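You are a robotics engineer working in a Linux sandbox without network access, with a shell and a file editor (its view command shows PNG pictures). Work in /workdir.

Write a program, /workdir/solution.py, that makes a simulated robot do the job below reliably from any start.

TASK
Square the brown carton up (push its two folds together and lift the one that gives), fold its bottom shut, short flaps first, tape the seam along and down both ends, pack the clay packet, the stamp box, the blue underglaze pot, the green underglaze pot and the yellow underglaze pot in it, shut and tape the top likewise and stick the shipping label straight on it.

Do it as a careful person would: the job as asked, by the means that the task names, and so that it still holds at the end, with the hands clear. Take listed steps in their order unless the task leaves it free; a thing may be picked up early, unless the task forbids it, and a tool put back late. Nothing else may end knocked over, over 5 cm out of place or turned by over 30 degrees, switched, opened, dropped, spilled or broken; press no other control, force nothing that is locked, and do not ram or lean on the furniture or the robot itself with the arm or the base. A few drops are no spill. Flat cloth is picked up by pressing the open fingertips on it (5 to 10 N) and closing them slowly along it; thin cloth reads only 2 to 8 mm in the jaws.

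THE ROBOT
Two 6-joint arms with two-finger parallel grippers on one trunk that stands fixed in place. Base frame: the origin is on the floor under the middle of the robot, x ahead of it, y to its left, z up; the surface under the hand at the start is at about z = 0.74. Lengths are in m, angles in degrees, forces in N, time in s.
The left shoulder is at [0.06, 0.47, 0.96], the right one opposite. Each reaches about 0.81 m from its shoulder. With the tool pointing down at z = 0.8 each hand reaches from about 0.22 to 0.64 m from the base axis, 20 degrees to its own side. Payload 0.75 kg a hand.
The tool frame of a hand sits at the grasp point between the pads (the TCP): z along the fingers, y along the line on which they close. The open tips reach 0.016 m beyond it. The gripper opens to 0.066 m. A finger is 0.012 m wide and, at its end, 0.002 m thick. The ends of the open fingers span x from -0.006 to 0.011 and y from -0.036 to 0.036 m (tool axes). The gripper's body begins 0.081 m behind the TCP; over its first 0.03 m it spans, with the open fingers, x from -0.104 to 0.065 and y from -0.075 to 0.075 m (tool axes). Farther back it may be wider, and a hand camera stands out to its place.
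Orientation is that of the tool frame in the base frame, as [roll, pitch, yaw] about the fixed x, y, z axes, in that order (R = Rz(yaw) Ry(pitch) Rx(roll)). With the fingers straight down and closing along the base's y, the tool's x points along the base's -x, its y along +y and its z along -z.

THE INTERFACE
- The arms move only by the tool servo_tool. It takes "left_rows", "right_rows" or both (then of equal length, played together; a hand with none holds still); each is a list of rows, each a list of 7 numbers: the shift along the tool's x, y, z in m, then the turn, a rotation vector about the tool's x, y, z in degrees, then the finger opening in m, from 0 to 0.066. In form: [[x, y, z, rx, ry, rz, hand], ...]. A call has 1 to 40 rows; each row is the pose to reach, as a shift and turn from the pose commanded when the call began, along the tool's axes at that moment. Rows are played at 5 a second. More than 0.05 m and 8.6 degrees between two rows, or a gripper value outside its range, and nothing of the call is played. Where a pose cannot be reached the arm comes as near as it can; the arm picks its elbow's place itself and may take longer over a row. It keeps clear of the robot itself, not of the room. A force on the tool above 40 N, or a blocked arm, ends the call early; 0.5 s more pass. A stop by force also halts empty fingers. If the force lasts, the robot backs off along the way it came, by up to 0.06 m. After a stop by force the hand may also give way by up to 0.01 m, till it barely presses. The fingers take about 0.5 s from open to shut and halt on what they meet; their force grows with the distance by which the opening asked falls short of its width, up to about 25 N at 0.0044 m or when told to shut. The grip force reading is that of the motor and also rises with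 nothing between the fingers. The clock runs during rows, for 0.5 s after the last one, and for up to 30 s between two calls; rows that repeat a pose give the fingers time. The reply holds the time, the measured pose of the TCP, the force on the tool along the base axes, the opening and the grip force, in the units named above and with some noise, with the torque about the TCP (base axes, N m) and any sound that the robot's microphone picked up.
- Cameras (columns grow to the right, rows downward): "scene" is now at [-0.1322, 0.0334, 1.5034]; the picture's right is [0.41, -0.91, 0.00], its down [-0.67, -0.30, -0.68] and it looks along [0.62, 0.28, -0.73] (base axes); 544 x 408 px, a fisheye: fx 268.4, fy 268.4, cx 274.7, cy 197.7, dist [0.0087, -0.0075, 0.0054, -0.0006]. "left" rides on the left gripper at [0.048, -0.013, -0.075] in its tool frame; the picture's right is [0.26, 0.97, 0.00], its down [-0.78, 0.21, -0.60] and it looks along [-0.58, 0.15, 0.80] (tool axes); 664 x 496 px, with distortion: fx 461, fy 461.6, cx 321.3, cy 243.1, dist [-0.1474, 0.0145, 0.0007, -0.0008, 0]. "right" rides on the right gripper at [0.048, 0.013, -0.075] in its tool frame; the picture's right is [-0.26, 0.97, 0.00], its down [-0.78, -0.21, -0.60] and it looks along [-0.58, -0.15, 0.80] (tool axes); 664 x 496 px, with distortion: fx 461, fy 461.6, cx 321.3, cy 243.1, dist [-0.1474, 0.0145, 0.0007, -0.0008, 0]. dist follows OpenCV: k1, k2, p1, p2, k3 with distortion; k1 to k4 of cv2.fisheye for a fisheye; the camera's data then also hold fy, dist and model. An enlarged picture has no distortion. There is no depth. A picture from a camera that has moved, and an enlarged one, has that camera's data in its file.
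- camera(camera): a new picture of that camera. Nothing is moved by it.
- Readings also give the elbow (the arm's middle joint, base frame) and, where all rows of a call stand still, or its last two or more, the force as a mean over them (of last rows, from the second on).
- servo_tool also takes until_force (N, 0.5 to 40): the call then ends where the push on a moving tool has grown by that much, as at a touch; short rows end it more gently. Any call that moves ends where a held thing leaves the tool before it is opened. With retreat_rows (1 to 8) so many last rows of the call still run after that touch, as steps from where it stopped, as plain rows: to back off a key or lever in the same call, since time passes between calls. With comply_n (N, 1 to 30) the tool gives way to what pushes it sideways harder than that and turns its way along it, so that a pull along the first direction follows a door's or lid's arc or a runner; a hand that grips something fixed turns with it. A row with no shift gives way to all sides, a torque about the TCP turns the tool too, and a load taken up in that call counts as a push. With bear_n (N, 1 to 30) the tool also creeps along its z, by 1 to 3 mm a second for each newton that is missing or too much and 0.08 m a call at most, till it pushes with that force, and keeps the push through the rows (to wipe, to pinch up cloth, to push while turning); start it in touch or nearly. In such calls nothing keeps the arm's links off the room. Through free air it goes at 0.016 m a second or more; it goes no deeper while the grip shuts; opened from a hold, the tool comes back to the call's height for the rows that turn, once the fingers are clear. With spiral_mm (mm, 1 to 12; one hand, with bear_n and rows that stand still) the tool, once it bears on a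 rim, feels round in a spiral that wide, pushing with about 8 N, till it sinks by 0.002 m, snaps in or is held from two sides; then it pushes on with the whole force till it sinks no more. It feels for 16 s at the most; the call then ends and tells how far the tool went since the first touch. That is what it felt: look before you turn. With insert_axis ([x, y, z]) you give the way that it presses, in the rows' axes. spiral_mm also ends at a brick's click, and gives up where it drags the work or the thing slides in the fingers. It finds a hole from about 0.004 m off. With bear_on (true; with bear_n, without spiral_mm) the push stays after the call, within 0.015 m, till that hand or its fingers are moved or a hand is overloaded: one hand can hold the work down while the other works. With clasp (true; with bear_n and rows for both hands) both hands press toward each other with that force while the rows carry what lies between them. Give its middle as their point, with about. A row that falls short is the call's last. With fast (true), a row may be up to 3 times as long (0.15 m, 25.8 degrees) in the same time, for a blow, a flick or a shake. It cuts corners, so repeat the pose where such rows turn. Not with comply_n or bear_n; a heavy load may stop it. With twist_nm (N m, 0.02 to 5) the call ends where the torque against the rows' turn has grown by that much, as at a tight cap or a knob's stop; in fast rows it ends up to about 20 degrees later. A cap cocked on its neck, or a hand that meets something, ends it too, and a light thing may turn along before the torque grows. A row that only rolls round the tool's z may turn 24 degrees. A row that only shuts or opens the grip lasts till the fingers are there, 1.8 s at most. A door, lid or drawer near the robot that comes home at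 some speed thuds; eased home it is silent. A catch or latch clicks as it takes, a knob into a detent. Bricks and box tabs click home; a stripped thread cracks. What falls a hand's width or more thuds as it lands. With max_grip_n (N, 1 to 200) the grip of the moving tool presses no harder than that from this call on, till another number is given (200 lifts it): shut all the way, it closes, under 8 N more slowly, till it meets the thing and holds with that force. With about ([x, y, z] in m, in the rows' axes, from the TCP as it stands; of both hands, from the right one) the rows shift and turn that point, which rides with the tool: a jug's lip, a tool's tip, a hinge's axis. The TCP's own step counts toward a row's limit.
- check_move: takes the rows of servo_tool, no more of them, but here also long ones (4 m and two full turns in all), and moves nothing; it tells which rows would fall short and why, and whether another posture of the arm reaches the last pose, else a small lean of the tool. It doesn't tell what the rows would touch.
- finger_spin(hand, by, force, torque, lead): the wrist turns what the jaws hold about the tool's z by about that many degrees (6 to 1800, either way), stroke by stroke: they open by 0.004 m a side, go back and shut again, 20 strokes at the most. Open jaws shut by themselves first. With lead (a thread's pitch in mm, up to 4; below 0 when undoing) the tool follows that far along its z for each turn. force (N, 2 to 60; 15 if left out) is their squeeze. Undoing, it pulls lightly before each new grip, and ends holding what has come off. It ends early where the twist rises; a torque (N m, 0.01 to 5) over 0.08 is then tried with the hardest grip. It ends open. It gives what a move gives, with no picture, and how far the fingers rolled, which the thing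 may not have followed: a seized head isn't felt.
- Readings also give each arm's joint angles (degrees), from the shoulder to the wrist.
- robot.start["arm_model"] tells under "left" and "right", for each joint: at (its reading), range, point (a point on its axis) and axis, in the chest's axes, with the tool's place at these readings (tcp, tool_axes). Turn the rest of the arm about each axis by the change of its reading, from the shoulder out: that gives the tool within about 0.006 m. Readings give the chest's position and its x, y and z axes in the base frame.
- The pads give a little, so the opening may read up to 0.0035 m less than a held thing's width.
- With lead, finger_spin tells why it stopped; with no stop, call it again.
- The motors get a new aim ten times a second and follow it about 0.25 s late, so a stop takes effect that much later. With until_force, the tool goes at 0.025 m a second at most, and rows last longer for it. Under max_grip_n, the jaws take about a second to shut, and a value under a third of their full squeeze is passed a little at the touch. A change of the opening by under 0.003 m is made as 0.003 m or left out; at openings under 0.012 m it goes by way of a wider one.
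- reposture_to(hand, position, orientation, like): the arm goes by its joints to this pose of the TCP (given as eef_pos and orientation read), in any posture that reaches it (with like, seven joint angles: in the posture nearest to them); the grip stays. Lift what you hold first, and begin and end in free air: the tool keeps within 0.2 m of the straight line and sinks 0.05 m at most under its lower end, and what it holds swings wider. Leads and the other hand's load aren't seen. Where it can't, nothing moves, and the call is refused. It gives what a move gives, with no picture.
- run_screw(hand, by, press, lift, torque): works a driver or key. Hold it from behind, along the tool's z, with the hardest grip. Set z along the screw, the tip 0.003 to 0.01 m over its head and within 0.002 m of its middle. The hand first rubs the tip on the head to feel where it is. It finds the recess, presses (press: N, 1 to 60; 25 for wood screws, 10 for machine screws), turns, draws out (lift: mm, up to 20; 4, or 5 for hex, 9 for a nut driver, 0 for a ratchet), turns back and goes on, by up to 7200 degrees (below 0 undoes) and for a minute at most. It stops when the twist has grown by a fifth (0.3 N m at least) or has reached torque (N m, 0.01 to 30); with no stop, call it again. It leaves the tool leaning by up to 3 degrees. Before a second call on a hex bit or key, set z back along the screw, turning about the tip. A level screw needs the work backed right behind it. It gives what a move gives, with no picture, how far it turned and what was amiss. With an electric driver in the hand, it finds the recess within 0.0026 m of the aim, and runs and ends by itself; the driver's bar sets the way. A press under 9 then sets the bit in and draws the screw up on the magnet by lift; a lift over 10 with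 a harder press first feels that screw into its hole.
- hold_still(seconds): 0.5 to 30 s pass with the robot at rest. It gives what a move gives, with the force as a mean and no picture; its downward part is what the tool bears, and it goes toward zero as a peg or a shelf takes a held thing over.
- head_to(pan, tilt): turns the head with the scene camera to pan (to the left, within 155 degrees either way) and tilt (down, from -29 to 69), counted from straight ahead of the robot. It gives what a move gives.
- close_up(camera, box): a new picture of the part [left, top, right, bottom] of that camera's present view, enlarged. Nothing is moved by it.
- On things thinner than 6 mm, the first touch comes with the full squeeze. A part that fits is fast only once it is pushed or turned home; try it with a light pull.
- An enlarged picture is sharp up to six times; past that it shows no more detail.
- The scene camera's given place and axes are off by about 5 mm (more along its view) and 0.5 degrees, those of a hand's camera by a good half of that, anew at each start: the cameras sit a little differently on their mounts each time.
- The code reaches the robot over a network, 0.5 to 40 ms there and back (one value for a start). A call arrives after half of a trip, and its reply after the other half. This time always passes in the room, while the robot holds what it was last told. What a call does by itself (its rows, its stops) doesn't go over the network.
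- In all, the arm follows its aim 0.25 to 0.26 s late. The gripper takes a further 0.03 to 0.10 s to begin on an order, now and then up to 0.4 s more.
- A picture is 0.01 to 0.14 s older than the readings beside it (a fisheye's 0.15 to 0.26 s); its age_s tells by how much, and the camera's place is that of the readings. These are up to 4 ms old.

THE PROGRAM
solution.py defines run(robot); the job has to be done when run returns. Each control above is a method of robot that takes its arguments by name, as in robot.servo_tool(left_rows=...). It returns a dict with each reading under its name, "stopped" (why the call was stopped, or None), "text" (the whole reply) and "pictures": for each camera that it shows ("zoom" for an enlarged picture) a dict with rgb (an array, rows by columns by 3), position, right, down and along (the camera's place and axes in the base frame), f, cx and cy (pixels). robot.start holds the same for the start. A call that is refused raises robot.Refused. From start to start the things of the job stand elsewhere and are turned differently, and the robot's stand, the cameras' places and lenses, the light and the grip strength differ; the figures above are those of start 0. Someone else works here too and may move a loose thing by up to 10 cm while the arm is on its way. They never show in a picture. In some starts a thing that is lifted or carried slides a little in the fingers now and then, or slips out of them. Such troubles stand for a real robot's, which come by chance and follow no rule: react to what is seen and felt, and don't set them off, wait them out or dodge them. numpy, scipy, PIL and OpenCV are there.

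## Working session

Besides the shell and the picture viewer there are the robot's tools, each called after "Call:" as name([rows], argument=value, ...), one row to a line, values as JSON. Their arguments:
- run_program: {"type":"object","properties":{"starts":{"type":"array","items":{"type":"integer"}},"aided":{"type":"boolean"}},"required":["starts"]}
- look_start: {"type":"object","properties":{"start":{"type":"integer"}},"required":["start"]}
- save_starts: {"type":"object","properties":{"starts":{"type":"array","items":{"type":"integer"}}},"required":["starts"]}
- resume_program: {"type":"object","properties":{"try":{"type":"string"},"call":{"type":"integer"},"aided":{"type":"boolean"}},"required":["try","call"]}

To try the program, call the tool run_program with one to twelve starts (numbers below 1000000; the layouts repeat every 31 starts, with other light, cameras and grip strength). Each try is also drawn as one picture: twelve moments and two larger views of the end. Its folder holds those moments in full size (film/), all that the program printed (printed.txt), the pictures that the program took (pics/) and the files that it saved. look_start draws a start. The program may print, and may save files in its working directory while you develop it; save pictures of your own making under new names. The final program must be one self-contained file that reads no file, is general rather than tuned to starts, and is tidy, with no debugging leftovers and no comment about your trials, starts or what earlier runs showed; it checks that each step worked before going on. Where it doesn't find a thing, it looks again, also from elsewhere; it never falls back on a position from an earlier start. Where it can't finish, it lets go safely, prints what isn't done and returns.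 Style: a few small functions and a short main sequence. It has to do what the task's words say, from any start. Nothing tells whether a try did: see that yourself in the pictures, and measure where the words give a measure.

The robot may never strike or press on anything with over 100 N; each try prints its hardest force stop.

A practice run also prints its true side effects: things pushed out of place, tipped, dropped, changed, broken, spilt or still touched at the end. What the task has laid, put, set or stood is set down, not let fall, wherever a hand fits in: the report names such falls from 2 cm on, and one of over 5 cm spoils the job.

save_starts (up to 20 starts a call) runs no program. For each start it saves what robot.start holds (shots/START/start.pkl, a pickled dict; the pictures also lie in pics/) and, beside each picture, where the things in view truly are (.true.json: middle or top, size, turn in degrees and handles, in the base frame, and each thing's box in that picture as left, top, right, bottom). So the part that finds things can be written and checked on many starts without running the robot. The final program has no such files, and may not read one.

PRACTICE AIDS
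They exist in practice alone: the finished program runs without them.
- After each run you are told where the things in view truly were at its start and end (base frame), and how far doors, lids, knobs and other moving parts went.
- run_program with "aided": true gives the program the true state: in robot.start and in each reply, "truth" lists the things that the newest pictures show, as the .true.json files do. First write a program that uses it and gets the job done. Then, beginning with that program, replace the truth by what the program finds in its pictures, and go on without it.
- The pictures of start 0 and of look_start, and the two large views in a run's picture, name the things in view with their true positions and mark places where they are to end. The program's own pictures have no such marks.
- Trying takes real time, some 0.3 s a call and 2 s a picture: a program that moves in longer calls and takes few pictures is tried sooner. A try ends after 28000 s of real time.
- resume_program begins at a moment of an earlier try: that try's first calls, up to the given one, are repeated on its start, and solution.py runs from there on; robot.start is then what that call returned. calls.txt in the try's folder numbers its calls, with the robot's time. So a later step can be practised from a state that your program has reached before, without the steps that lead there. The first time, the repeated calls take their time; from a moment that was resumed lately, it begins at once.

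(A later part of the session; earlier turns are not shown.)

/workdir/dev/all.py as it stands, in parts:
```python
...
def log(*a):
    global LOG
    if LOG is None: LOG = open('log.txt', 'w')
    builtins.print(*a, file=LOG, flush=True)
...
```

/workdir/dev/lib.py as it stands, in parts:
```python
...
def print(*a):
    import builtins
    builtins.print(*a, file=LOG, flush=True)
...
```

```bash
cd /workdir; cat dev/p4_tape.py; cat dev/dbg.py
```

```text
# ---------------------------------------------------------------- the tape gun

NOSE, GUN_MIDDLE = vec(0.195, 0, -0.029), vec(0.058, 0.01, 0)
PIVOT = 36
# By how much the roller gives way for each newton, as the handle twists in the jaws.
GIVE = 0.0023
ROLLER_RADIUS = 0.012
GUN_GRIP = Way(vec(0, 0, -0.002), frame(sloped(X, 90 - PIVOT), x=X))


def with_gun(point, place, axes, grip=0, push=None, held=GUN_GRIP):
    """The waypoint that brings that point of the gun to place."""
    return Way(place + axes @ (held.p - point), axes @ held.R, grip, push)


def on_its_nose(grip_point, yaw, tilt, grip=0, push=None):
    """The gun tipped up from where it lies. Up to PIVOT it turns between the fingers of the upright hand."""
    way = with_gun(NOSE, grip_point + rot(Z, yaw) @ NOSE, rot(Z, yaw) @ rot(Y, tilt), grip, push)
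    return way._replace(R=rot(Z, yaw) @ rot(Y, max(tilt, PIVOT)) @ GUN_GRIP.R)


def tipping_place(arm, gun):
    """Where, drawn back and turned as little as can be, the wrist can tip the gun up."""
    for change, back in sorted(product(range(-20, 21), np.arange(0, 0.17, 0.02)), key=lambda pair: abs(pair[0]) + 150 * pair[1]):
        place = Place(gun.p - heading(gun.yaw) * back, gun.yaw + change)
        ways = [on_its_nose(gun.p, place.yaw, 0), on_its_nose(*place[:2], 0), on_its_nose(*place[:2], PIVOT), raised(place)]
        joints = [arm.solve(*way[:2]) for way in ways]
        if all(q is not None and q[2] > 32 and q[4] > 0 and abs(q[5]) < 170 and abs(q[5] - joints[0][5]) < 90 for q in joints):
            return place
    raise Failure('the tape gun is out of reach')


def raised(place):
    way = on_its_nose(*place[:2], 50)
    return way._replace(p=way.p + Z * 0.08 - heading(place.yaw) * 0.03, push=ZERO)


def gun_aloft(box):
    return with_gun(GUN_GRIP.p, vec(0.4, -0.4, 1.14), rot(Z, azimuth(box.t) + 90) @ rot(Y, 55))


def try_gun(bot, gun, place):
    """Take the handle lightly, tip the gun up on its nose, grip it hard and lift it."""
    right, way = bot.right, on_its_nose(gun.p, place.yaw, 0, 0.056)
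    bot.swing({right: right.touch(way.p + Z * 0.12, way.R, 0.056)})
    bot.fly({right: way._replace(p=way.p + Z * 0.055)})
    if not (bot.move({right: way}, 0.05, until_force=20) and bot.move({right: [Way(grip=0)] * 7}, max_grip_n=12) and 0.018 < right.width < 0.031):
        return False
    bot.move({right: [on_its_nose(*place[:2], tilt, 0, Z * 2.5) for tilt in (1, 12, 24, PIVOT)]}, 0.06)
    bot.move({right: [Way()] * 4}, max_grip_n=200)
    right.hold(4.5, *(GUN_GRIP.R.T @ (point - GUN_GRIP.p) for point in (GUN_MIDDLE, ROLLER)))
    with suppress(Dropped):
        bot.fly({right: raised(place)}, 0.1)
    return right.width > 0.015


def take_gun(bot, bench):
    """Where the gun lay, and where it was tipped up."""
    right, home = bot.right, None
    for _ in range(5):
        gun = bench.see_gun()
        place = tipping_place(right, gun)
        log('   gun', mm(gun.p), round(gun.yaw), mm(place.p - gun.p), round(place.yaw - gun.yaw))
        if try_gun(bot, gun, place):
            bot.swing({right: gun_aloft(bench.box)})
            return (gun, place) if home is None else (home, tipping_place(right, home))
        if right.weight and home is None:
            home = gun
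        let_go(bot, right, 0.056, TABLE + 0.16)
        bot.rest(right)
    raise Failure('the tape gun cannot be picked up')


def put_gun_back(bot, gun, place, box):
    right = bot.right
    bot.fly({right: gun_aloft(box)})
    bot.swing({right: raised(place)})
    bot.move({right: on_its_nose(*place[:2], PIVOT, 0, -Z * 2)}, 0.06)
    right.hold(0, ZERO, ZERO)
    bot.move({right: [on_its_nose(*place[:2], tilt, 0, -Z * 2) for tilt in (PIVOT, PIVOT, PIVOT, 24, 12, 0, 0)]
              + [on_its_nose(gun.p, place.yaw, 0, 0, ZERO)]}, 0.06, max_grip_n=12)
    bot.move({right: [Way(grip=0.05)] * 3}, max_grip_n=200)
    bot.fly({right: right.touch(right.goal.p + Z * 0.12, right.goal.R)})


class Roller:
    """Steers the gun's roller in the carton's axes: along the seam, across it and up."""

    def __init__(self, bot, box):
        self.bot, self.arm, self.top = bot, bot.right, box.top
        self.axes = np.column_stack([box.t, box.s, Z])
        self.held, self.miss, self.aim = GUN_GRIP, ZERO, ZERO

    def way(self, along, up, pitch, ahead=0, down=0):
        """The handle is raised by pitch from the way that the gun rolls. Where the arm's reach needs it, the gun leans or is less pitched."""
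        t, s, _ = self.axes.T
        self.aim, push = self.top + self.axes @ (along, 0, up), t * ahead - Z * down
        for ease in np.linspace(0, 1, 60):
            angle = np.interp(ease, (0.2, 1), (pitch, 80))
            axes = frame(-s, x=-t * cos(angle) - Z * sin(angle)) @ rot(Y, np.interp(pitch, (30, 45, 60, 110), (14, 10, 3, 0)) + min(6, 30 * ease))
            soft = axes @ unit(np.cross(Z, ROLLER))
            way = with_gun(ROLLER, self.aim - self.miss + soft * (soft @ push) * GIVE, axes, 0, push, self.held)
            if norm(way.p - way.R @ Z * HAND - self.arm.shoulder) < 0.592:
                break
        return way

    def go(self, *poses, speed=0.045):
        """What is heard on the way: tape that comes off the roll rips, and snaps where it parts."""
        self.bot.heard = []
        for pose in poses:
            if not self.bot.move({self.arm: [self.way(*pose)]}, speed):
                raise Astray('the tape gun is stuck')
            rep(self.bot, Box(self.top, *self.axes.T[:2]), mm(pose[:2]) + ' ' + ii(pose[2:]))
        return self.bot.heard

    def hangs(self, held):
        self.held, self.arm.lever = held, held.R.T @ (ROLLER - held.p)

    def see_hanging(self):
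        """Measure how the gun really hangs from the hand."""
        arm, held = self.arm, self.held
        axes = arm.R @ held.R.T
        origin = arm.p - axes @ held.p
        origin, axes = self.bot.find('tape gun', lambda picture: find_held_gun(picture, origin, axes, held.p), origin + axes @ X * 0.11, 0.135)
        self.hangs(Way(axes.T @ (arm.p - origin), axes.T @ arm.R))
        log(self.bot.n, 'seen', mm((origin + axes @ ROLLER - self.top) @ self.axes), 'held', mm(self.held.p - GUN_GRIP.p), ii(rotvec(GUN_GRIP.R @ self.held.R.T)))

    def see_roller(self, share=0.0, up=0.0):
        """How far the roller lags and is beside the seam. The latter is made up for as a turn of the gun between the fingers, and so is that share of the lag."""
        seen = find_roller(self.bot.zoom(self.aim, 0.11), self.aim + Z * up, *self.axes.T[:2])
        along, across, _ = (seen.p - self.aim) @ self.axes if seen else ZERO
        self.miss = self.miss + self.axes @ X * along * share
        self.hangs(self.held._replace(R=rot(Y, -0.7 * np.degrees(across / ROLLER[0])) @ self.held.R))
        log(self.bot.n, 'seen', mm((seen.p - self.top) @ self.axes) if seen else '0 no', 'miss', mm(self.miss @ self.axes))
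        return -along, abs(across)

    def sunk(self):
        """How much lower than expected the roller has found the carton."""
        arm = self.arm
        return (arm.goal.p - arm.p + (arm.goal.R - arm.R) @ arm.lever)[2]

    def land(self):
        """Hop over the far edge and bear on the top; farther in, if the roller goes down beside the carton."""
        sounds = []
        for along in (-0.094, -0.086, -0.078):
            sounds += self.go((-0.12, 0.036, 116), (along, 0.028, 108))
            lag, _ = self.see_roller(up=-0.008)
            sounds += self.go(*[(along + np.clip(lag - 0.008, 0, 0.014), *pose) for pose in ((0.026, 107), (ROLLER_RADIUS, 103, 1, 9))])
            log('   sunk', round(self.sunk(), 4))
            if self.sunk() < 0.009:
                return sounds
            self.miss = self.miss + Z * 0.3 * self.sunk()
        raise Astray('the roller misses the top')

    def follow(self, along, pitch, share=0.0):
        """Roll on along the top, make up for the height felt, and get back on the seam."""
        sounds = []
        for _ in range(3):
            sounds += self.go((along, ROLLER_RADIUS, pitch, 1, 9))
            sunk = self.sunk()
            self.miss = self.miss + Z * 0.7 * sunk
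            (lag, across), share = self.see_roller(share), 0
            if sunk > 0.015 or lag > 0.035:
                raise Astray('the roller has caught')
            if across < 0.011:
                break
        return sounds


def roll_up_far_end(roller):
    for _ in range(2):
        roller.bot.fly({roller.arm: roller.way(-0.11, 0.05, 110)}, 0.1)
        roller.see_hanging()
    roller.bot.fly({roller.arm: roller.way(-0.11, 0.05, 110)}, 0.05)
    roller.go((-0.155, 0.04, 115), (-0.15, -0.042, 134), speed=0.1)
    roller.go((-0.126, -0.042, 134), (-0.125, -0.032, 134, 9))
    return roller.go((-0.125, 0.008, 130, 8))


def roll_along_seam(roller, left):
    """The left hand lets go of the flaps once the tape holds them, and then presses the carton to the table."""
    bot, top, (t, s, _) = roller.bot, roller.top, roller.axes.T
    slant, spot = frame(sloped(rot(Z, -54) @ -t, 48), x=-Z), top - t * 0.03 + s * 0.03
    sounds = roller.go((-0.125, 0.014, 124, 1)) + roller.land()
    sounds += roller.follow(-0.075, 99) + roller.follow(-0.05, 93) + roller.follow(-0.015, 84)
    bot.fly({left: [Way(push=ZERO), Way(left.goal.p + Z * 0.03 + t * 0.02), Way(left.goal.p + Z * 0.05 + t * 0.06 + s * 0.12),
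                    left.touch(top + s * 0.16 + Z * 0.05, slant, 0)]})
    sounds += roller.follow(0.025, 74) + roller.follow(0.06, 67, 0.6) + roller.follow(0.085, 63, 0.8)
    sounds += roller.go((0.103, ROLLER_RADIUS, 61, 1, 8), (0.108, 0.014, 60, 0, 1), (0.118, 0.024, 50), (0.124, 0.022, 30))
    bot.fly({left: left.touch(spot + Z * 0.04, slant)})
    bot.move({left: [left.touch(spot + Z * 0.003, slant, 0, -Z * 7), Way(push=t * 2.5 - Z * 11)]}, 0.04)
    return sounds


def roll_down_near_end(roller):
    """What is heard till the roller has run down the wall. The blade then parts the tape."""
    sounds = roller.go((0.137, 0.012, 28), (0.137, -0.007, 24), (0.127, -0.009, 23), (0.126, -0.014, 23, -6), (0.126, -0.05, 23, -6))
    roller.go((0.126, -0.047, 45, -6), (0.126, -0.047, 60, -4))
    roller.go((0.17, -0.04, 60), (0.17, 0.07, 75), speed=0.1)
    return sounds


def roll_tape(bot, box):
    """One strip from end to end. True if it was heard to come off the roll from the start, and in one piece."""
    (left, right), roller = bot.arms, Roller(bot, box)
    try:
        start = roll_up_far_end(roller)
        if 'rip' not in start:
            raise Astray('the tape has not taken hold')
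        whole = 'snap' not in start + roll_along_seam(roller, left) + roll_down_near_end(roller)
    except Astray as astray:
        log('   again', astray)
        drawn = right.p - right.R @ roller.held.R.T @ X * 0.04
        bot.move({right: [Way(right.p, right.R, 0, ZERO), Way(drawn), right.touch(drawn + Z * 0.08, right.R)]}, 0.06)
        whole = False
    drawn = left.goal.p - left.goal.R @ Z * 0.025
    bot.fly({left: [Way(push=ZERO), Way(drawn), Way(grip=0.05), Way(drawn + Z * 0.07 + Y * 0.12)]}, 0.1)
    log('   strip', whole)
    return whole


def tape(bot, bench):
    """One stroke of the gun over the flaps that the left hand holds shut. True if it went well."""
    box = bench.box._replace(top=bench.box.top + Z * BOARD)
    gun, place = take_gun(bot, bench)
    try:
        return roll_tape(bot, box)
    finally:
        if bot.right.width > 0.015:
            put_gun_back(bot, gun, place, box)


def seal(bot, bench):
    """Shut the long flaps and tape them, till a whole strip holds them."""
    for _ in range(4):
        slide_to(bot, bench, bench.station(bench.box.top[2]))
        shut_long_flaps(bot, bench)
        whole, box = tape(bot, bench), bench.see_box(90, 90)
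        if whole and min(box.flaps[::2]) > 78 and tape_shows(bot.zoom(box.top, 0.16), box):
            return
    raise Failure('the tape does not hold')

# ---- DEV ONLY
import builtins, json, pickle
np.set_printoptions(precision=4, suppress=True, linewidth=200)
LOG = None
RESUME = None
CHECK = 0
def log(*a):
    global LOG
    if LOG is None: LOG = open('log.txt', 'w')
    builtins.print(*a, file=LOG, flush=True)
def where():
    import traceback; return '>'.join(f.name for f in traceback.extract_stack() if 'solution' in f.filename and f.name not in('run','main','play','move','call','where','<lambda>','<genexpr>'))
def mm(v): return ','.join(str(int(round(x * 1000))) for x in v)
def ii(v): return ','.join(str(int(round(x))) for x in v)
Arm.__str__ = lambda s: f"{s.side[0].upper()} p{mm(s.p)} e{mm(s.p-s.goal.p)} r{ii(rotvec(s.R@s.goal.R.T))} f{ii(s.force)} w{s.width*1000:.0f} q{ii(s.q)} |"
_Robot = Robot
class Robot(_Robot):
    tag = bench = None
    def snap(s, cam='scene'): return s.call('camera', camera=cam)['pictures'][cam]
    def __init__(s, api):
        s.n = 0; s.last = api.start; s.quiet = False; s.mem = {}; s.heard = []
        if RESUME:
            s.api = api; r0 = api.start if 'left_eef_pos' in api.start else api.hold_still(seconds=.5); st = min(pickle.loads(RESUME), key=lambda st: sum(norm(st[k]['p'] - r0[k + '_eef_pos']) for k in ('left', 'right'))); s.n = st['n'] + (r0 is not api.start); s.mem = st['mem']
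            s.left, s.right = Arm.__new__(Arm), Arm.__new__(Arm); s.arms = (s.left, s.right)
            for a, k in zip(s.arms, ('left', 'right')): a.hold(0, ZERO, ZERO); a.__dict__.update(st[k]); a.goal = Way(*a.goal); a.goal_q = a.q
            s.scene = dict(st['scene'], rgb=np.zeros((408, 544, 3), np.uint8)); s.correction = st.get('correction', (ZERO, np.eye(3), np.ones(3, np.float32)))
            if st.get('bench'):
                s.bench = Bench.__new__(Bench); s.bench.__dict__.update(dict(tube=None, box=None)); s.bench.__dict__.update({k: ({'tube': Tube, 'box': Box}.get(k, Place)(*v) if isinstance(v, tuple) else {n: Good(*p[:3], GOODS[n][p[3] if len(p) > 3 else 0]) for n, p in v.items()} if isinstance(v, dict) else v) for k, v in st['bench'].items()}, bot=s)
        else: super().__init__(api)
        s.sf = open('state.pkl', 'wb'); s.tf = open('truth.pkl', 'wb')
    def save(s):
        st = dict(n=s.n, mem=s.mem, scene={k: v for k, v in (s.scene or {}).items() if k != 'rgb'}, correction=s.correction, bench=s.bench and {k: (tuple(v) if isinstance(v, tuple) else {n: (*p[:3], int(p.kind is not GOODS[n][0])) for n, p in v.items()} if isinstance(v, dict) else v) for k, v in s.bench.__dict__.items() if k != 'bot'}, **{a.side: dict(a.__dict__, goal=tuple(a.goal)) for a in s.arms})
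        pickle.dump(st, s.sf); s.sf.flush()
    def call(s, name, **kw):
        if name == 'servo_tool' and CHECK:
            t = s.api.check_move(**{k: v for k, v in kw.items() if k.endswith('rows')})['text']
            if 'short' in t.replace('no row falls short','') or CHECK>1: log('   ? ', s.n + 1, where(), t[:400].replace('\n',' '))
        s.save(); s.n += 1
        r = s.last = super().call(name, **kw)
        if name in ('camera', 'close_up'):
            for k, p in r['pictures'].items(): pickle.dump(dict(n=s.n, cam=k, tag=s.tag, truth=r.get('truth'), pic=dict(p, rgb=cv2.imencode('.png', p['rgb'])[1]), correction=s.correction, arms=[(a.p, a.R, a.width, a.q) for a in s.arms]), s.tf); s.tf.flush()
        if name == 'servo_tool':
            extra = [l for l in r['text'].split('\n') if l and not l.startswith(('t:', 'left', 'right', 'chest', 'head', 'stops so far', 'truth'))]
            if extra: log('   !', s.n, where(), *[e[:300] for e in extra])
        return r
    def play(s, steps, options):
        for a in steps[0]:
            q = a.goal_q
            for i, st in enumerate(steps):
                q2 = a.solve(st[a].p, st[a].R, q)
                if q2 is None: log('   ! no IK', s.n + 1, a.side, i, mm(st[a].p), 'd', round(norm(st[a].p - st[a].R @ Z * HAND - a.shoulder), 3), where()); break
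                if np.abs(q2 - q).max() > 40: log('   ! jump', s.n + 1, a.side, i, ii(q), ii(q2))
                q = q2
        ok = super().play(steps, options)
        if not s.quiet or ok: log(s.n, *steps[0])
        return ok
    def truth(s):
        t = s.last.get('truth') or []
        return {x['name']: x for x in t}
    def angles(s):
        T = s.truth()
        log('   T', ' '.join(sorted(''.join(w[0] for w in k.split()[2:4]) + '=' + str(round(t['now'])) for k, t in T.items() if 'now' in t)), *[(mm(t.get('centre', t.get('top'))), t.get('yaw'), t.get('tilt')) for k, t in T.items() if k in ('brown carton', 'brown carton inside')])
    def st(s, box, k=''):
        T = s.truth(); B = lambda p: mm([(np.array(p) - box.top) @ a for a in (box.t, box.s, Z)])
        log(k, *[n[0] + ':' + B(T['brown carton ' + n + ' wall']['centre']) for n in ('left', 'right') if 'brown carton ' + n + ' wall' in T], *[a.side[0].upper() + B(a.tip()) + ' e' + mm(a.p - a.goal.p) for a in s.arms],
            ' '.join(sorted(''.join(w[0] for w in k.split()[2:4]) + '=' + str(round(t['now'])) for k, t in T.items() if 'now' in t and 'back wall' not in k and 'right wall' not in k)))
    def gun(s):
        t = s.truth().get('red tape gun'); log('   G', t and {k: v for k, v in t.items() if k in ('centre', 'yaw', 'tilt', 'handles', 'foot_top_z')})
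    def parts(s, word='carton'):
        for k, t in s.truth().items():
            if word in k: log('   P', k, *[t[x] for x in ('centre', 'top', 'size', 'yaw', 'tilt', 'now', 'foot_top_z') if x in t])
def rep(b,box,k=''):
    R=b.right; g=b.truth().get('red tape gun'); T=b.truth()
    ang=' '.join(sorted(''.join(w[0] for w in n.split()[2:4])+'='+str(round(t['now'])) for n,t in T.items() if 'now' in t and 'back wall' not in n and 'right wall' not in n))
    B=lambda p:mm([(np.array(p)-box.top)@a for a in(box.t,box.s,Z)])
    if not g: return log(k,'no gun',ang)
    h=np.array(g['handles'][0]); d=unit(np.array(g['centre'])-h); G0=R.R@GUN_GRIP.R.T; gz=unit(np.cross(d,G0[:,1])); gx=cos(11)*d-sin(11)*np.cross(gz,d); gy=np.cross(gz,gx)
    e=d@R.R; log(k,'pv',round(54-np.degrees(np.arctan2(e[0],e[2]))),round(np.degrees(np.arcsin(e[1]))+11),'true',B(h+gx*.235+gy*ROLLER[1]),'be',round(np.degrees(np.arctan2(-gx[2],-gx@box.t))),'ln',round(np.degrees(np.arcsin(gx@box.s))),'f',ii([R.force@a for a in(box.t,box.s,Z)]),*[n[0]+':'+B(T['brown carton '+n+' wall']['centre']) for n in('left',) if 'brown carton '+n+' wall' in T],*[x for x in ang.split() if 5<int(x[3:])<87])
def loadpic(f):
    p = json.load(open(f[:-4] + '.json')); p['rgb'] = cv2.imread(f)[..., ::-1].copy()
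    for k in ('position', 'right', 'down', 'along'): p[k] = np.array(p[k])
    return p
def run(api):
    b = Robot(api)
    try: main(b)
    except Failure as e:
        import traceback; log('FAILURE', e, [(f.name, f.lineno) for f in traceback.extract_tb(e.__traceback__)][1:])
    finally: b.save()
def true_goods(b):
    b.snap(); out={}
    for k,t in b.truth().items():
        n=k.replace(' underglaze','')
        if n in GOODS: out[n]=Place(np.array(t['centre']),t['yaw'] if 'pot' not in n else 90)
    return out
def true_box(b,z=None,near=110):
    b.snap(); T=b.truth(); C=lambda n:T.get('brown carton'+n) and np.array(T['brown carton'+n]['centre'])
    f,k,l,r=C(''),C(' back wall'),C(' left wall'),C(' right wall')
    if f is not None and k is not None: c=(f+k)/2; az=azimuth(f-k)+90
    elif l is not None and r is not None: c=(l+r)/2; az=azimuth(l-r)
    else: log('   no walls',[n for n in T if 'carton' in n]); return Box(*b.mem['box'])
    box=box_at(level(c,z or c[2]+.052),near+wrap(az-near,180)); b.mem['box']=tuple(box); log('   box',mm(box.top),round(azimuth(box.t),1),'c',mm(c),*([round(azimuth(l-r)%180,1)] if l is not None and r is not None else [])); return box
def true_roller(b,box):
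    b.snap(); R=b.right; g=b.truth().get('red tape gun')
    h=np.array(g['handles'][0]); d=unit(np.array(g['centre'])-h); G0=R.R@GUN_GRIP.R.T; gz=unit(np.cross(d,G0[:,1])); gx=cos(11)*d-sin(11)*np.cross(gz,d); gy=np.cross(gz,gx)
    return (h+gx*.235+gy*ROLLER[1]-box.top)@np.column_stack([box.t,box.s,Z])

def _tube(b):
    T=b.truth(); t=T.get('brown carton'); a=[(x['now'] if 'back' not in k else 180-x['now']) for k,x in T.items() if k.endswith('wall') and 'now' in x]
    return t and a and Tube(level(t['centre'],TABLE),t['yaw'],a[0])
def _box(T,guess):
    C=lambda n:T.get('brown carton'+n) and np.array(T['brown carton'+n]['centre']); y=(T.get('brown carton') or T.get('brown carton inside') or {}).get('yaw')
    a=[(x['now'] if 'back' not in k else 180-x['now']) for k,x in T.items() if k.endswith('wall') and 'now' in x]
    if y is None or not a: return None
    up=1 if guess.top[2]>.9 else -1; u=heading(y); n=heading(y+90*up); v=heading(y+a[0]*up)
    cs=[c+d for c,d in((C(''),v*.075+n*.00175),(C(' back wall'),-v*.075-n*.00175),(C(' left wall'),u*.1117),(C(' right wall'),-u*.1117)) if c is not None]
    A=lambda v,near:v*np.sign(v@near)
    return Box(level(np.mean(cs,axis=0),guess.top[2]),A(u,guess.t),A(v,guess.s))
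def see_tube(s,*a,f=Bench.see_tube):
    b=s.bot; b.tag=('tube',tuple(s.tube))
    try: x=f(s,*a)
    finally: b.tag=None
    t=_tube(b); log(b.n,'tube',mm(x.p),ii(x[1:]),*(['err',mm((x.p-t.p)[:2]),ii([x.yaw-t.yaw,x.angle-t.angle])] if t else [])); return x
def see_box(s,long,short,*a,f=Bench.see_box,**k):
    b=s.bot; L=np.broadcast_to(long,2); b.tag=('box',tuple(s.box._replace(flaps=(L[0],short,L[1],short))))
    try: x=f(s,long,short,*a,**k)
    finally: b.tag=None
    t=_box(b.truth(),x); log(b.n,'box',mm(x.top),round(azimuth(x.t)),'skew',round(skew(x)),*(['err',mm((x.top-t.top)[:2]),ii([azimuth(x.t)-azimuth(t.t),skew(x)-skew(t)])] if t else []),ii(x.flaps),flapstr(b)); return x
def flapstr(b): return ' '.join(sorted(''.join(w[0] for w in k.split()[2:4])+'='+str(round(t['now'])) for k,t in b.truth().items() if 'now' in t and 'wall' not in k and abs(t['now'])>2))
Bench.see_tube=see_tube; Bench.see_box=see_box
def far_view(b,box):
    R=b.right; w=R.touch(box.top-box.t*.21+Z*.02,frame(sloped(box.t,80),x=-box.t),OPEN,ZERO)
    b.swing({R:R.touch(w.p+Z*.09,w.R,OPEN,ZERO)}); b.fly({R:w}); b.snap('right'); b.rest(*b.arms); b.zoom(box.top-Z*.04,.17)
def lab(b):
    t=b.truth().get('shipping label'); L=b.left
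    log('   L',t and (mm(t['centre']),t['yaw'],t.get('tilt'),t.get('foot_top_z'),'tool',mm((np.array(t['centre'])-L.tip())@L.R)),'tip',mm(L.tip()),'e',mm(L.p-L.goal.p),'w',round(L.width*1e4))
```

```bash
cd /workdir; cat dev/l.sh; python3 dev/s.py 112 | sed 's/![0-9]* [a-z]*>set_down l the force on the tool chan; //g' | cut -c1-600; sed -n '/## long /,/## flip/p' runs/112_start21/log.txt | cut -c1-170 | head -130
```

```text
#!/bin/bash
# l.sh RUN [start ...] : logs from the line matching $F on
r=$1; shift; for d in /workdir/runs/$r*; do s=${d##*start}; if [ $# = 0 ] || [[ " $* " == *" $s "* ]]; then echo "== ${d##*/}"; cat $d/log.txt | sed -n "/${F:-.}/,\$p" | grep -v "${V:-^   seen\|^   grip\|^   down}" | sed 's/ [a-z][bt]=-\?0\b//g; s/(the readings.*//; s/; the commanded pose.*//; s/np.float64//g' | if [ -n "$Q" ]; then cat; else sed 's/ q[-0-9,]*//g'; fi | cut -c1-${W:-200} | head -${N:-200}; tail -5 $d/printed.txt; fi; done
112_start12 #clear:8 #open:83 f f f t3 f t36 t87 #stand:135 #bring:142 bb #spread:151 b #short:157 b #long:165 bb g [True] b w16,16,15,15 #flip:264 b (-0.008) #flare:272 bbb !308 lay_far_flap_out>bear l the force on the tool pass; !314 lay_far_flap_out>bear l the arm was blocked (hand ; !318 lay_far_flap_out>bear l the arm was blocked (hand ; FAILURE the carton is not to be seen [main, 2054, flare, 1315, see_box, 2034, see_box, 859, find, 329]; 
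112_start2 #clear:8 #open:68 f f t33 !96 open_carton>overfold r the force on the tool pass; FAILURE the carton is not to be seen [main, 2054, open_carton, 1028, see_tube, 2029, see_tube, 851, find, 329]; 
112_start20 #clear:7 #open:82 f f f t39 t92 #stand:122 #bring:129 bb #spread:138 b #short:144 b #long:152 bb g [True] b w18,16,16,16 #flip:243 b (0.01) #flare:251 bbbb #pack:297 bbbbb #back:374 bb #short2:386 b #long2:395 bb g [False] bb g [False] bb g [True] b w17,2,1,2 b g [True] b w16,16,16,14 #label:687 bb stuck -2,30 4.7 0.68; 
112_start21 #clear:8 !no IK 61 right 3 626,-123,771 d 0.594 clear_the_table>shif; !no IK 62 right 0 626,-123,771 d 0.594 clear_the_table>shif; !66 shift>set_down r the force on the tool chan; #open:83 f f t37 t92 #stand:116 #bring:123 bb #spread:132 b #short:138 b #long:146 bb g [True] b w2,2,2,1 b g [True] b w18,12,1,2 b (-0.004) bb g [True] b w17,17,16,16 #flip:390 b (-0.01) #flare:398 bbbb #pack:444 bbbbb #back:521 bb #short2:533 b #long2:542 bb g [True] b w2,2,3,3 b g [True] b w2,3,2,2 b g [True] b w2,2,3,3 b g [True] b w2,2,1,3 FAILURE the tape does not hold [main, 2054, seal, 1606]; 
112_start22 #clear:8 #open:68 f f t38 t91 #stand:101 #bring:108 bb #spread:117 b #short:123 b #long:131 bb g [True] b w20,19,19,19 #flip:224 b (-0.008) #flare:232 bbbb #pack:278 bbbbb #back:355 bbb #short2:375 b #long2:384 bb g [True] b w17,17,17,9 #label:474 bb stuck 4,30 -1.6 0.8; 
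112_start5 #clear:8 !51 pick>lift l the held thing left the to; #open:80 f f t42 t92 #stand:113 #bring:120 bb #spread:129 bb #short:142 b #long:150 bb g [True] b w20,20,19,19 #flip:243 b (0.006) #flare:251 bbbb #pack:297 bb !320 pick>lift l the force on the tool pass; off L p287,445,785 e0,0,0 r0,0,0 f-2,2,10 w66 |; b b b #back:388 bbb #short2:408 b #long2:417 bb g again the tape has not taken hold; [False] !469 tape>put_gun_back r the force on the tool pass; !470 tape>put_gun_back r the force on the tool pass; bbb FAILURE the tape gun is not to be seen [main, 2054, seal, 1603, tape, 1590, tak
## long 146
7,6 -6,0 l:112,-11,-56 r:-112,4,-56 L7,79,18 e-5,-3,-1 R3,-69,55 e1,-1,-2 bb=1 bt=1 fb=15 lb=91 lw=88 rb=95
6,6 -6,-1 l:112,-11,-56 r:-112,4,-56 L7,78,18 e-5,-3,-1 R4,-48,43 e-1,-3,-6 bb=1 bt=1 fb=40 lb=91 lw=88 rb=95
6,0 -2,0 l:111,-8,-56 r:-111,6,-56 L7,70,53 e-2,0,-4 R7,-27,7 e0,3,2 bb=14 fb=90 ft=-1 lb=91 lw=87 rb=95
6,1 5,0 l:111,-8,-56 r:-111,6,-56 L4,55,48 e6,5,-2 R7,-27,7 e0,3,2 bb=32 fb=90 ft=-1 lb=91 lw=87 rb=95
7,1 0,0 l:111,-8,-56 r:-111,6,-56 L2,37,29 e7,4,-4 R7,-27,7 e0,3,2 bb=62 fb=90 ft=-1 lb=91 lw=87 rb=95
 l:111,-8,-56 r:-111,6,-56 L3,30,4 e6,4,0 R7,-27,7 e0,3,2 bb=90 fb=90 ft=-1 lb=91 lw=87 rb=95
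   score 0.12 51,87,87,85
165 box 386,-103,927 144 skew -2 err 1,-2 -1,1 51,87,87,85 bb=52 fb=90 lb=91 rb=95
   score 0.106 97,98,91,84
171 box 383,-104,927 145 skew -2 err -1,-1 0,0 97,98,91,84 bb=90 fb=88 lb=91 rb=95
   gun 440,-666,769 -10 0,0,0 0
   gun score 0.61
183 seen -111,4,52 held 6,1,-12 -10,7,0
   gun score 0.7
185 seen -104,4,52 held 4,0,-11 -3,4,-1
-155,40 115 pv 5 0 true -159,12,40 be 114 ln 1 f 7,-6,-8 l:112,-5,-60
-150,-42 134 pv 6 0 true -155,14,-41 be 133 ln 2 f 8,-6,-4 l:112,-5,-60
-126,-42 134 pv 6 0 true -130,14,-47 be 134 ln 1 f -9,7,-4 l:112,-5,-60
   ! 190 seal>tape>roll_tape>roll_up_far_end>go heard: rip
-125,-32 134,9 pv 5 -5 true -125,14,-35 be 131 ln 0 f -16,7,-4 l:112,-6,-60
   ! 191 seal>tape>roll_tape>roll_up_far_end>go heard: rip
-125,8 130,8 pv 6 -8 true -124,15,-1 be 125 ln 0 f -6,0,-6 l:112,-6,-60
-125,14 124,1 pv 8 -1 true -123,22,7 be 123 ln 3 f -8,7,-2 l:112,-6,-60
-120,36 116 pv 8 -1 true -125,21,29 be 115 ln 4 f -8,7,-1 l:112,-6,-60
-94,28 108 pv 7 -1 true -99,18,21 be 107 ln 3 f -5,7,-2 l:112,-6,-60
   roller score 0.66
195 seen -95,14,20 miss 0,0,0
-94,26 107 pv 7 -1 true -97,8,18 be 106 ln 1 f 4,-5,-7 l:112,-6,-60
-94,12 103,1,9 pv 5 2 true -97,8,10 be 103 ln 1 f -4,2,7 l:112,-6,-60
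   sunk -0.0034
   ! 198 seal>tape>roll_tape>roll_along_seam>follow>go heard: rip
-75,12 99,1,9 pv 5 2 true -74,6,11 be 100 ln 1 f -4,4,7 l:112,-6,-60
   roller score 0.74
199 seen -73,2,12 miss 0,0,-2
   ! 200 seal>tape>roll_tape>roll_along_seam>follow>go heard: rip
-50,12 93,1,9 pv 4 2 true -46,2,10 be 95 ln 0 f -3,5,8 l:112,-6,-60
   roller score 0.77
201 seen -45,0,12 miss 0,0,-4
   ! 202 seal>tape>roll_tape>roll_along_seam>follow>go heard: rip
-15,12 84,1,9 pv 2 2 true -9,-5,10 be 85 ln -1 f -2,3,7 l:112,-6,-60
   roller score 0.84
203 seen -8,-6,12 miss 0,0,-6
   ! 205 seal>tape>roll_tape>roll_along_seam>follow>go heard: rip
25,12 74,1,9 pv 0 0 true 25,-10,9 be 73 ln -1 f -2,-2,10
   roller score 0.83
206 seen 25,-11,12 miss 0,0,-10
   ! 207 seal>tape>roll_tape>roll_along_seam>follow>go heard: rip
60,12 67,1,9 pv -2 -2 true 52,-11,10 be 64 ln -1 f -3,-2,7
   roller score 0.81
208 seen 53,-13,12 miss -4,0,-12
   ! 209 seal>tape>roll_tape>roll_along_seam>follow>go heard: rip
85,12 63,1,9 pv -4 -2 true 87,-9,9 be 61 ln 0 f -3,-2,5
   roller score 0.76
210 seen 82,-12,12 miss -6,0,-14
   ! 211 seal>tape>roll_tape>roll_along_seam>go heard: rip
103,12 61,1,8 pv -5 -2 true 104,-9,9 be 58 ln 1 f -2,-2,4 l:112,-6,-60
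108,14 60,0,1 pv -5 -1 true 104,-11,10 be 58 ln 1 f -2,-4,-6 l:112,-6,-60
118,24 50 pv -5 -1 true 112,-8,23 be 49 ln 6 f 0,0,-2 l:112,-6,-60
124,22 30 pv -5 -2 true 110,-8,24 be 28 ln 11 f 0,0,-2 l:112,-6,-60
137,12 28 pv -5 -2 true 121,-8,15 be 25 ln 12 f -4,-3,-4 l:111,-6,-60
137,-7 24 pv -6 -2 true 124,-6,2 be 21 ln 12 f 2,0,0 l:111,-6,-60
127,-9 23 pv -5 -2 true 124,-3,3 be 20 ln 14 f 10,3,-1 l:111,-6,-60
126,-14 23,-6 pv -6 -2 true 86,-4,10 be 17 ln 10 f 3,3,-3 l:108,-7,-60
   ! 221 seal>tape>roll_tape>roll_down_near_end>go heard: rip
126,-50 23,-6 pv -6 -9 true 65,-6,9 be 8 ln 8 f 1,2,5 l:108,-7,-60
126,-47 45,-6 pv -7 -10 true 51,-9,9 be 28 ln 5 f 3,3,3 l:108,-7,-60
126,-47 60,-4 pv -8 -13 true 46,-9,9 be 41 ln -1 f 0,-1,6 l:108,-7,-60
170,-40 60 pv -10 -14 true 120,-18,2 be 43 ln -2 f 1,-1,1 l:108,-7,-60
   ! 225 seal>tape>roll_tape>roll_down_near_end>go heard: snap
170,70 75 pv -6 5 true 189,-17,60 be 79 ln -1 f 0,1,-7 l:108,-7,-60
   strip True
   score 0.097 100,89,91,92
236 box 387,-106,927 145 skew -3 err 1,-1 -1,0 100,89,91,92 fb=90 rb=95
   shows 13,12,16,22,28,32,31,29,24,18 2,2,2,1
   score 0.071 100,99,91,92
   score 0.072 104,107,92,88
   score 0.071 104,104,91,87
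241 box 385,-109,927 146 skew -3 err 1,0 0,0 100,99,91,92 bb=90 fb=90 ft=3 lb=91 rb=95
   gun 447,-662,769 -9 0,0,0 0
   gun score 0.6
253 seen -113,14,48 held 4,-1,-10 -11,9,1
   gun score 0.69
255 seen -104,4,51 held 2,-1,-9 -4,6,-1
-155,40 115 pv 7 1 true -155,10,44 be 115 ln 1 f 7,-7,-9 l:112,-8,-60
-150,-42 134 pv 7 0 true -151,12,-38 be 134 ln 1 f 10,-8,-4 l:112,-8,-60
-126,-42 134 pv 8 0 true -129,13,-47 be 134 ln 1 f -10,7,-5 l:112,-8,-60
   ! 260 seal>tape>roll_tape>roll_up_far_end>go heard: rip
-125,-32 134,9 pv 7 -6 true -124,13,-38 be 130 ln 0 f -15,6,-4 l:112,-8,-60
   ! 261 seal>tape>roll_tape>roll_up_far_end>go heard: rip
-125,8 130,8 pv 7 -7 true -119,15,5 be 126 ln 0 f -6,0,-4 l:112,-8,-60
-125,14 124,1 pv 9 0 true -118,20,9 be 124 ln 2 f -3,3,-5 l:112,-8,-60
-120,36 116 pv 9 0 true -120,19,31 be 116 ln 2 f -9,7,-1 l:112,-8,-60
-94,28 108 pv 8 0 true -94,14,24 be 108 ln 2 f -6,6,-2 l:112,-8,-60
   roller score 0.69
265 seen -100,13,20 miss 0,0,0
-94,26 107 pv 8 0 true -93,7,19 be 107 ln 0 f 2,-3,-7 l:112,-8,-60
-94,12 103,1,9 pv 7 2 true -97,6,11 be 104 ln 0 f -4,4,8 l:112,-8,-60
   sunk -0.0026
   ! 268 seal>tape>roll_tape>roll_along_seam>follow>go heard: rip
-75,12 99,1,9 pv 6 2 true -74,3,10 be 100 ln 0 f -5,4,8 l:112,-8,-60
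   roller score 0.73
269 seen -72,0,12 miss 0,0,-2
   ! 270 seal>tape>roll_tape>roll_along_seam>follow>go heard: rip
-50,12 93,1,9 pv 6 2 true -44,2,11 be 95 ln 0 f -4,5,8 l:112,-8,-60
   roller score 0.78
271 seen -44,-1,12 miss 0,0,-4
   ! 272 seal>tape>roll_tape>roll_along_seam>follow>go heard: rip
-15,12 84,1,9 pv 5 1 true -10,-1,10 be 85 ln 1 f -2,4,9 l:112,-8,-60
   roller score 0.84
273 seen -7,-5,12 miss 0,0,-6
   ! 275 seal>tape>roll_tape>roll_along_seam>follow>go heard: rip
25,12 74,1,9 pv 2 0 true 29,-9,10 be 74 ln 0 f -1,0,10
   roller score 0.83
276 seen 28,-11,12 miss 0,0,-10
   ! 277 seal>tape>roll_tape>roll_along_seam>follow>go heard: rip
60,12 67,1,9 pv 0 -1 true 61,-9,10 be 66 ln 0 f -2,-1,7
   roller score 0.82
278 seen 58,-14,12 miss -1,0,-13
   ! 279 seal>tape>roll_tape>roll_along_seam>follow>go heard: rip
85,12 63,1,9 pv -3 -2 true 85,-11,9 be 61 ln 0 f -3,-2,5 l:112,-7,-60
   roller score 0.76
280 seen 82,-15,12 miss -4,0,-14
   ! 281 seal>tape>roll_tape>roll_along_seam>go heard: rip
103,12 61,1,8 pv -4 -3 true 106,-7,10 be 59 ln 1 f -2,-1,5
108,14 60,0,1 pv -3 -1 true 105,-10,9 be 58 ln 1 f -3,-4,-6
118,24 50 pv -4 -1 true 112,-10,24 be 48 ln 6 f 0,1,-2
124,22 30 pv -5 -1 true 110,-9,22 be 28 ln 11 f 1,1,-1
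137,12 28 pv -5 -2 true 121,-12,12 be 26 ln 11 f -5,-4,-4 l:110,-7,-60
137,-7 24 pv -5 -2 true 125,-9,2 be 21 ln 12 f 1,-2,0 l:110,-7,-60
```

```bash
cd /workdir; cat > tmp/ne.py <<'E'
import sys,re,glob
for r in sys.argv[1:]:
  for d in sorted(glob.glob(f'runs/{r}*')):
    out=[];on=False
    for l in open(d+'/log.txt'):
        l=l.strip()
        m=re.match(r'(-?\d+,-?\d+) ([-\d,]+) pv (-?\d+) (-?\d+) true (\S+) be (\S+) ln (\S+) f (\S+)',l)
        if 'miss' in l and 'seen' in l: miss=l.split('miss')[1]
        if m and m[1]=='103,12': on=True; out=[d[5:],'m'+miss.strip(),'pv'+m[3]]
        if on and m and not m[1].startswith('170'): out.append(m[5])
        if on and 'snap' in l: out.append('SNAP')
        if on and 'shows' in l: print(*out,'w',l.split()[-1]); on=False
        if on and l.startswith('strip False'): print(*out,'False'); on=False
E
python3 tmp/ne.py 112 109
```

```text
112_start12 m-33,2,-15 pv0 107,-8,8 116,-10,7 120,-11,17 116,-9,18 128,-7,10 131,-5,-8 130,-8,-14 120,-25,-25 120,-27,-57 SNAP 125,-32,-62 138,-31,-56 w 16,16,15,15
112_start20 m-10,0,5 pv3 103,-9,10 109,-10,9 125,-10,20 129,-10,20 141,-11,10 140,-11,-8 131,-11,-15 128,-17,-25 128,-18,-57 SNAP 127,-21,-62 138,-20,-56 w 18,16,16,16
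112_start20 m-10,0,3 pv5 92,-8,10 98,-10,11 117,-11,19 120,-10,20 133,-12,10 133,-9,-8 127,-11,-9 126,-29,-31 125,-26,-63 SNAP 128,-29,-64 142,-29,-54 False
112_start20 m-11,0,-4 pv5 99,-7,11 102,-10,13 113,-9,28 116,-6,29 129,-6,19 129,-5,2 123,-4,4 85,-2,10 74,1,11 53,2,12 49,5,11 SNAP False
112_start20 m-11,0,2 pv5 94,-9,11 96,-9,12 116,-11,20 121,-12,19 133,-10,13 133,-10,-8 127,-9,-11 123,-27,-29 123,-27,-59 SNAP 127,-26,-62 140,-24,-54 w 17,2,1,2
112_start20 m-1,0,0 pv3 101,-6,11 108,-8,11 118,-10,23 121,-7,20 133,-7,11 133,-7,-8 128,-7,-11 126,-28,-35 125,-32,-67 SNAP 130,-33,-63 141,-26,-51 w 16,16,16,14
112_start21 m-6,0,-14 pv-5 104,-9,9 104,-11,10 112,-8,23 110,-8,24 121,-8,15 124,-6,2 124,-3,3 86,-4,10 65,-6,9 51,-9,9 46,-9,9 SNAP w 2,2,2,1
112_start21 m-4,0,-14 pv-4 106,-7,10 105,-10,9 112,-10,24 110,-9,22 121,-12,12 125,-9,2 123,-5,3 117,-9,3 117,-10,1 116,-12,2 SNAP 126,-36,-28 w 18,12,1,2
112_start21 m-11,1,-13 pv-4 85,-6,9 90,-6,9 110,-10,15 107,-11,16 119,-10,8 127,-6,-2 127,-10,-14 121,-30,-34 121,-35,-66 SNAP 128,-41,-69 142,-42,-58 w 17,17,16,16
112_start21 m-5,0,-17 pv-3 87,-5,11 92,-7,11 102,-5,22 97,-4,22 109,-5,13 106,4,12 95,3,12 64,1,11 53,2,10 36,2,11 32,-12,11 SNAP w 2,2,3,3
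112_start21 m-10,0,-18 pv-9 101,1,11 101,-2,12 108,2,26 106,4,30 118,5,18 121,5,6 118,9,8 74,7,11 65,9,10 47,8,12 57,3,11 SNAP w 2,3,2,2
112_start21 m2,0,-15 pv0 85,-6,12 87,-10,12 95,-8,26 92,-3,29 105,-1,22 103,0,13 93,1,11 62,-1,11 51,1,13 34,-3,11 35,-5,10 SNAP w 2,2,3,3
112_start21 m-14,0,-15 pv-9 97,-2,11 101,-5,12 112,-3,23 108,0,25 118,-1,16 124,1,4 121,4,6 72,5,13 62,2,11 46,-1,10 49,-3,12 SNAP w 2,2,1,3
112_start22 m8,0,-7 pv-3 108,-9,9 106,-11,10 116,-14,15 114,-11,14 126,-12,3 127,-12,-18 127,-12,-26 122,-18,-38 122,-19,-70 SNAP 123,-23,-63 138,-23,-54 w 20,19,19,19
112_start22 m9,0,-11 pv1 100,-5,11 103,-6,11 112,-6,18 108,-6,17 121,-6,7 125,-5,-13 125,-5,-20 122,-18,-37 121,-20,-72 SNAP 126,-23,-64 139,-19,-52 w 17,17,17,9
112_start5 m-21,1,-2 pv3 100,-8,9 103,-8,9 116,-6,22 119,-6,24 129,-6,16 129,-6,-1 127,-4,-8 124,-7,-13 124,-5,-46 124,-16,-55 SNAP 131,-16,-55 w 20,20,19,19
```

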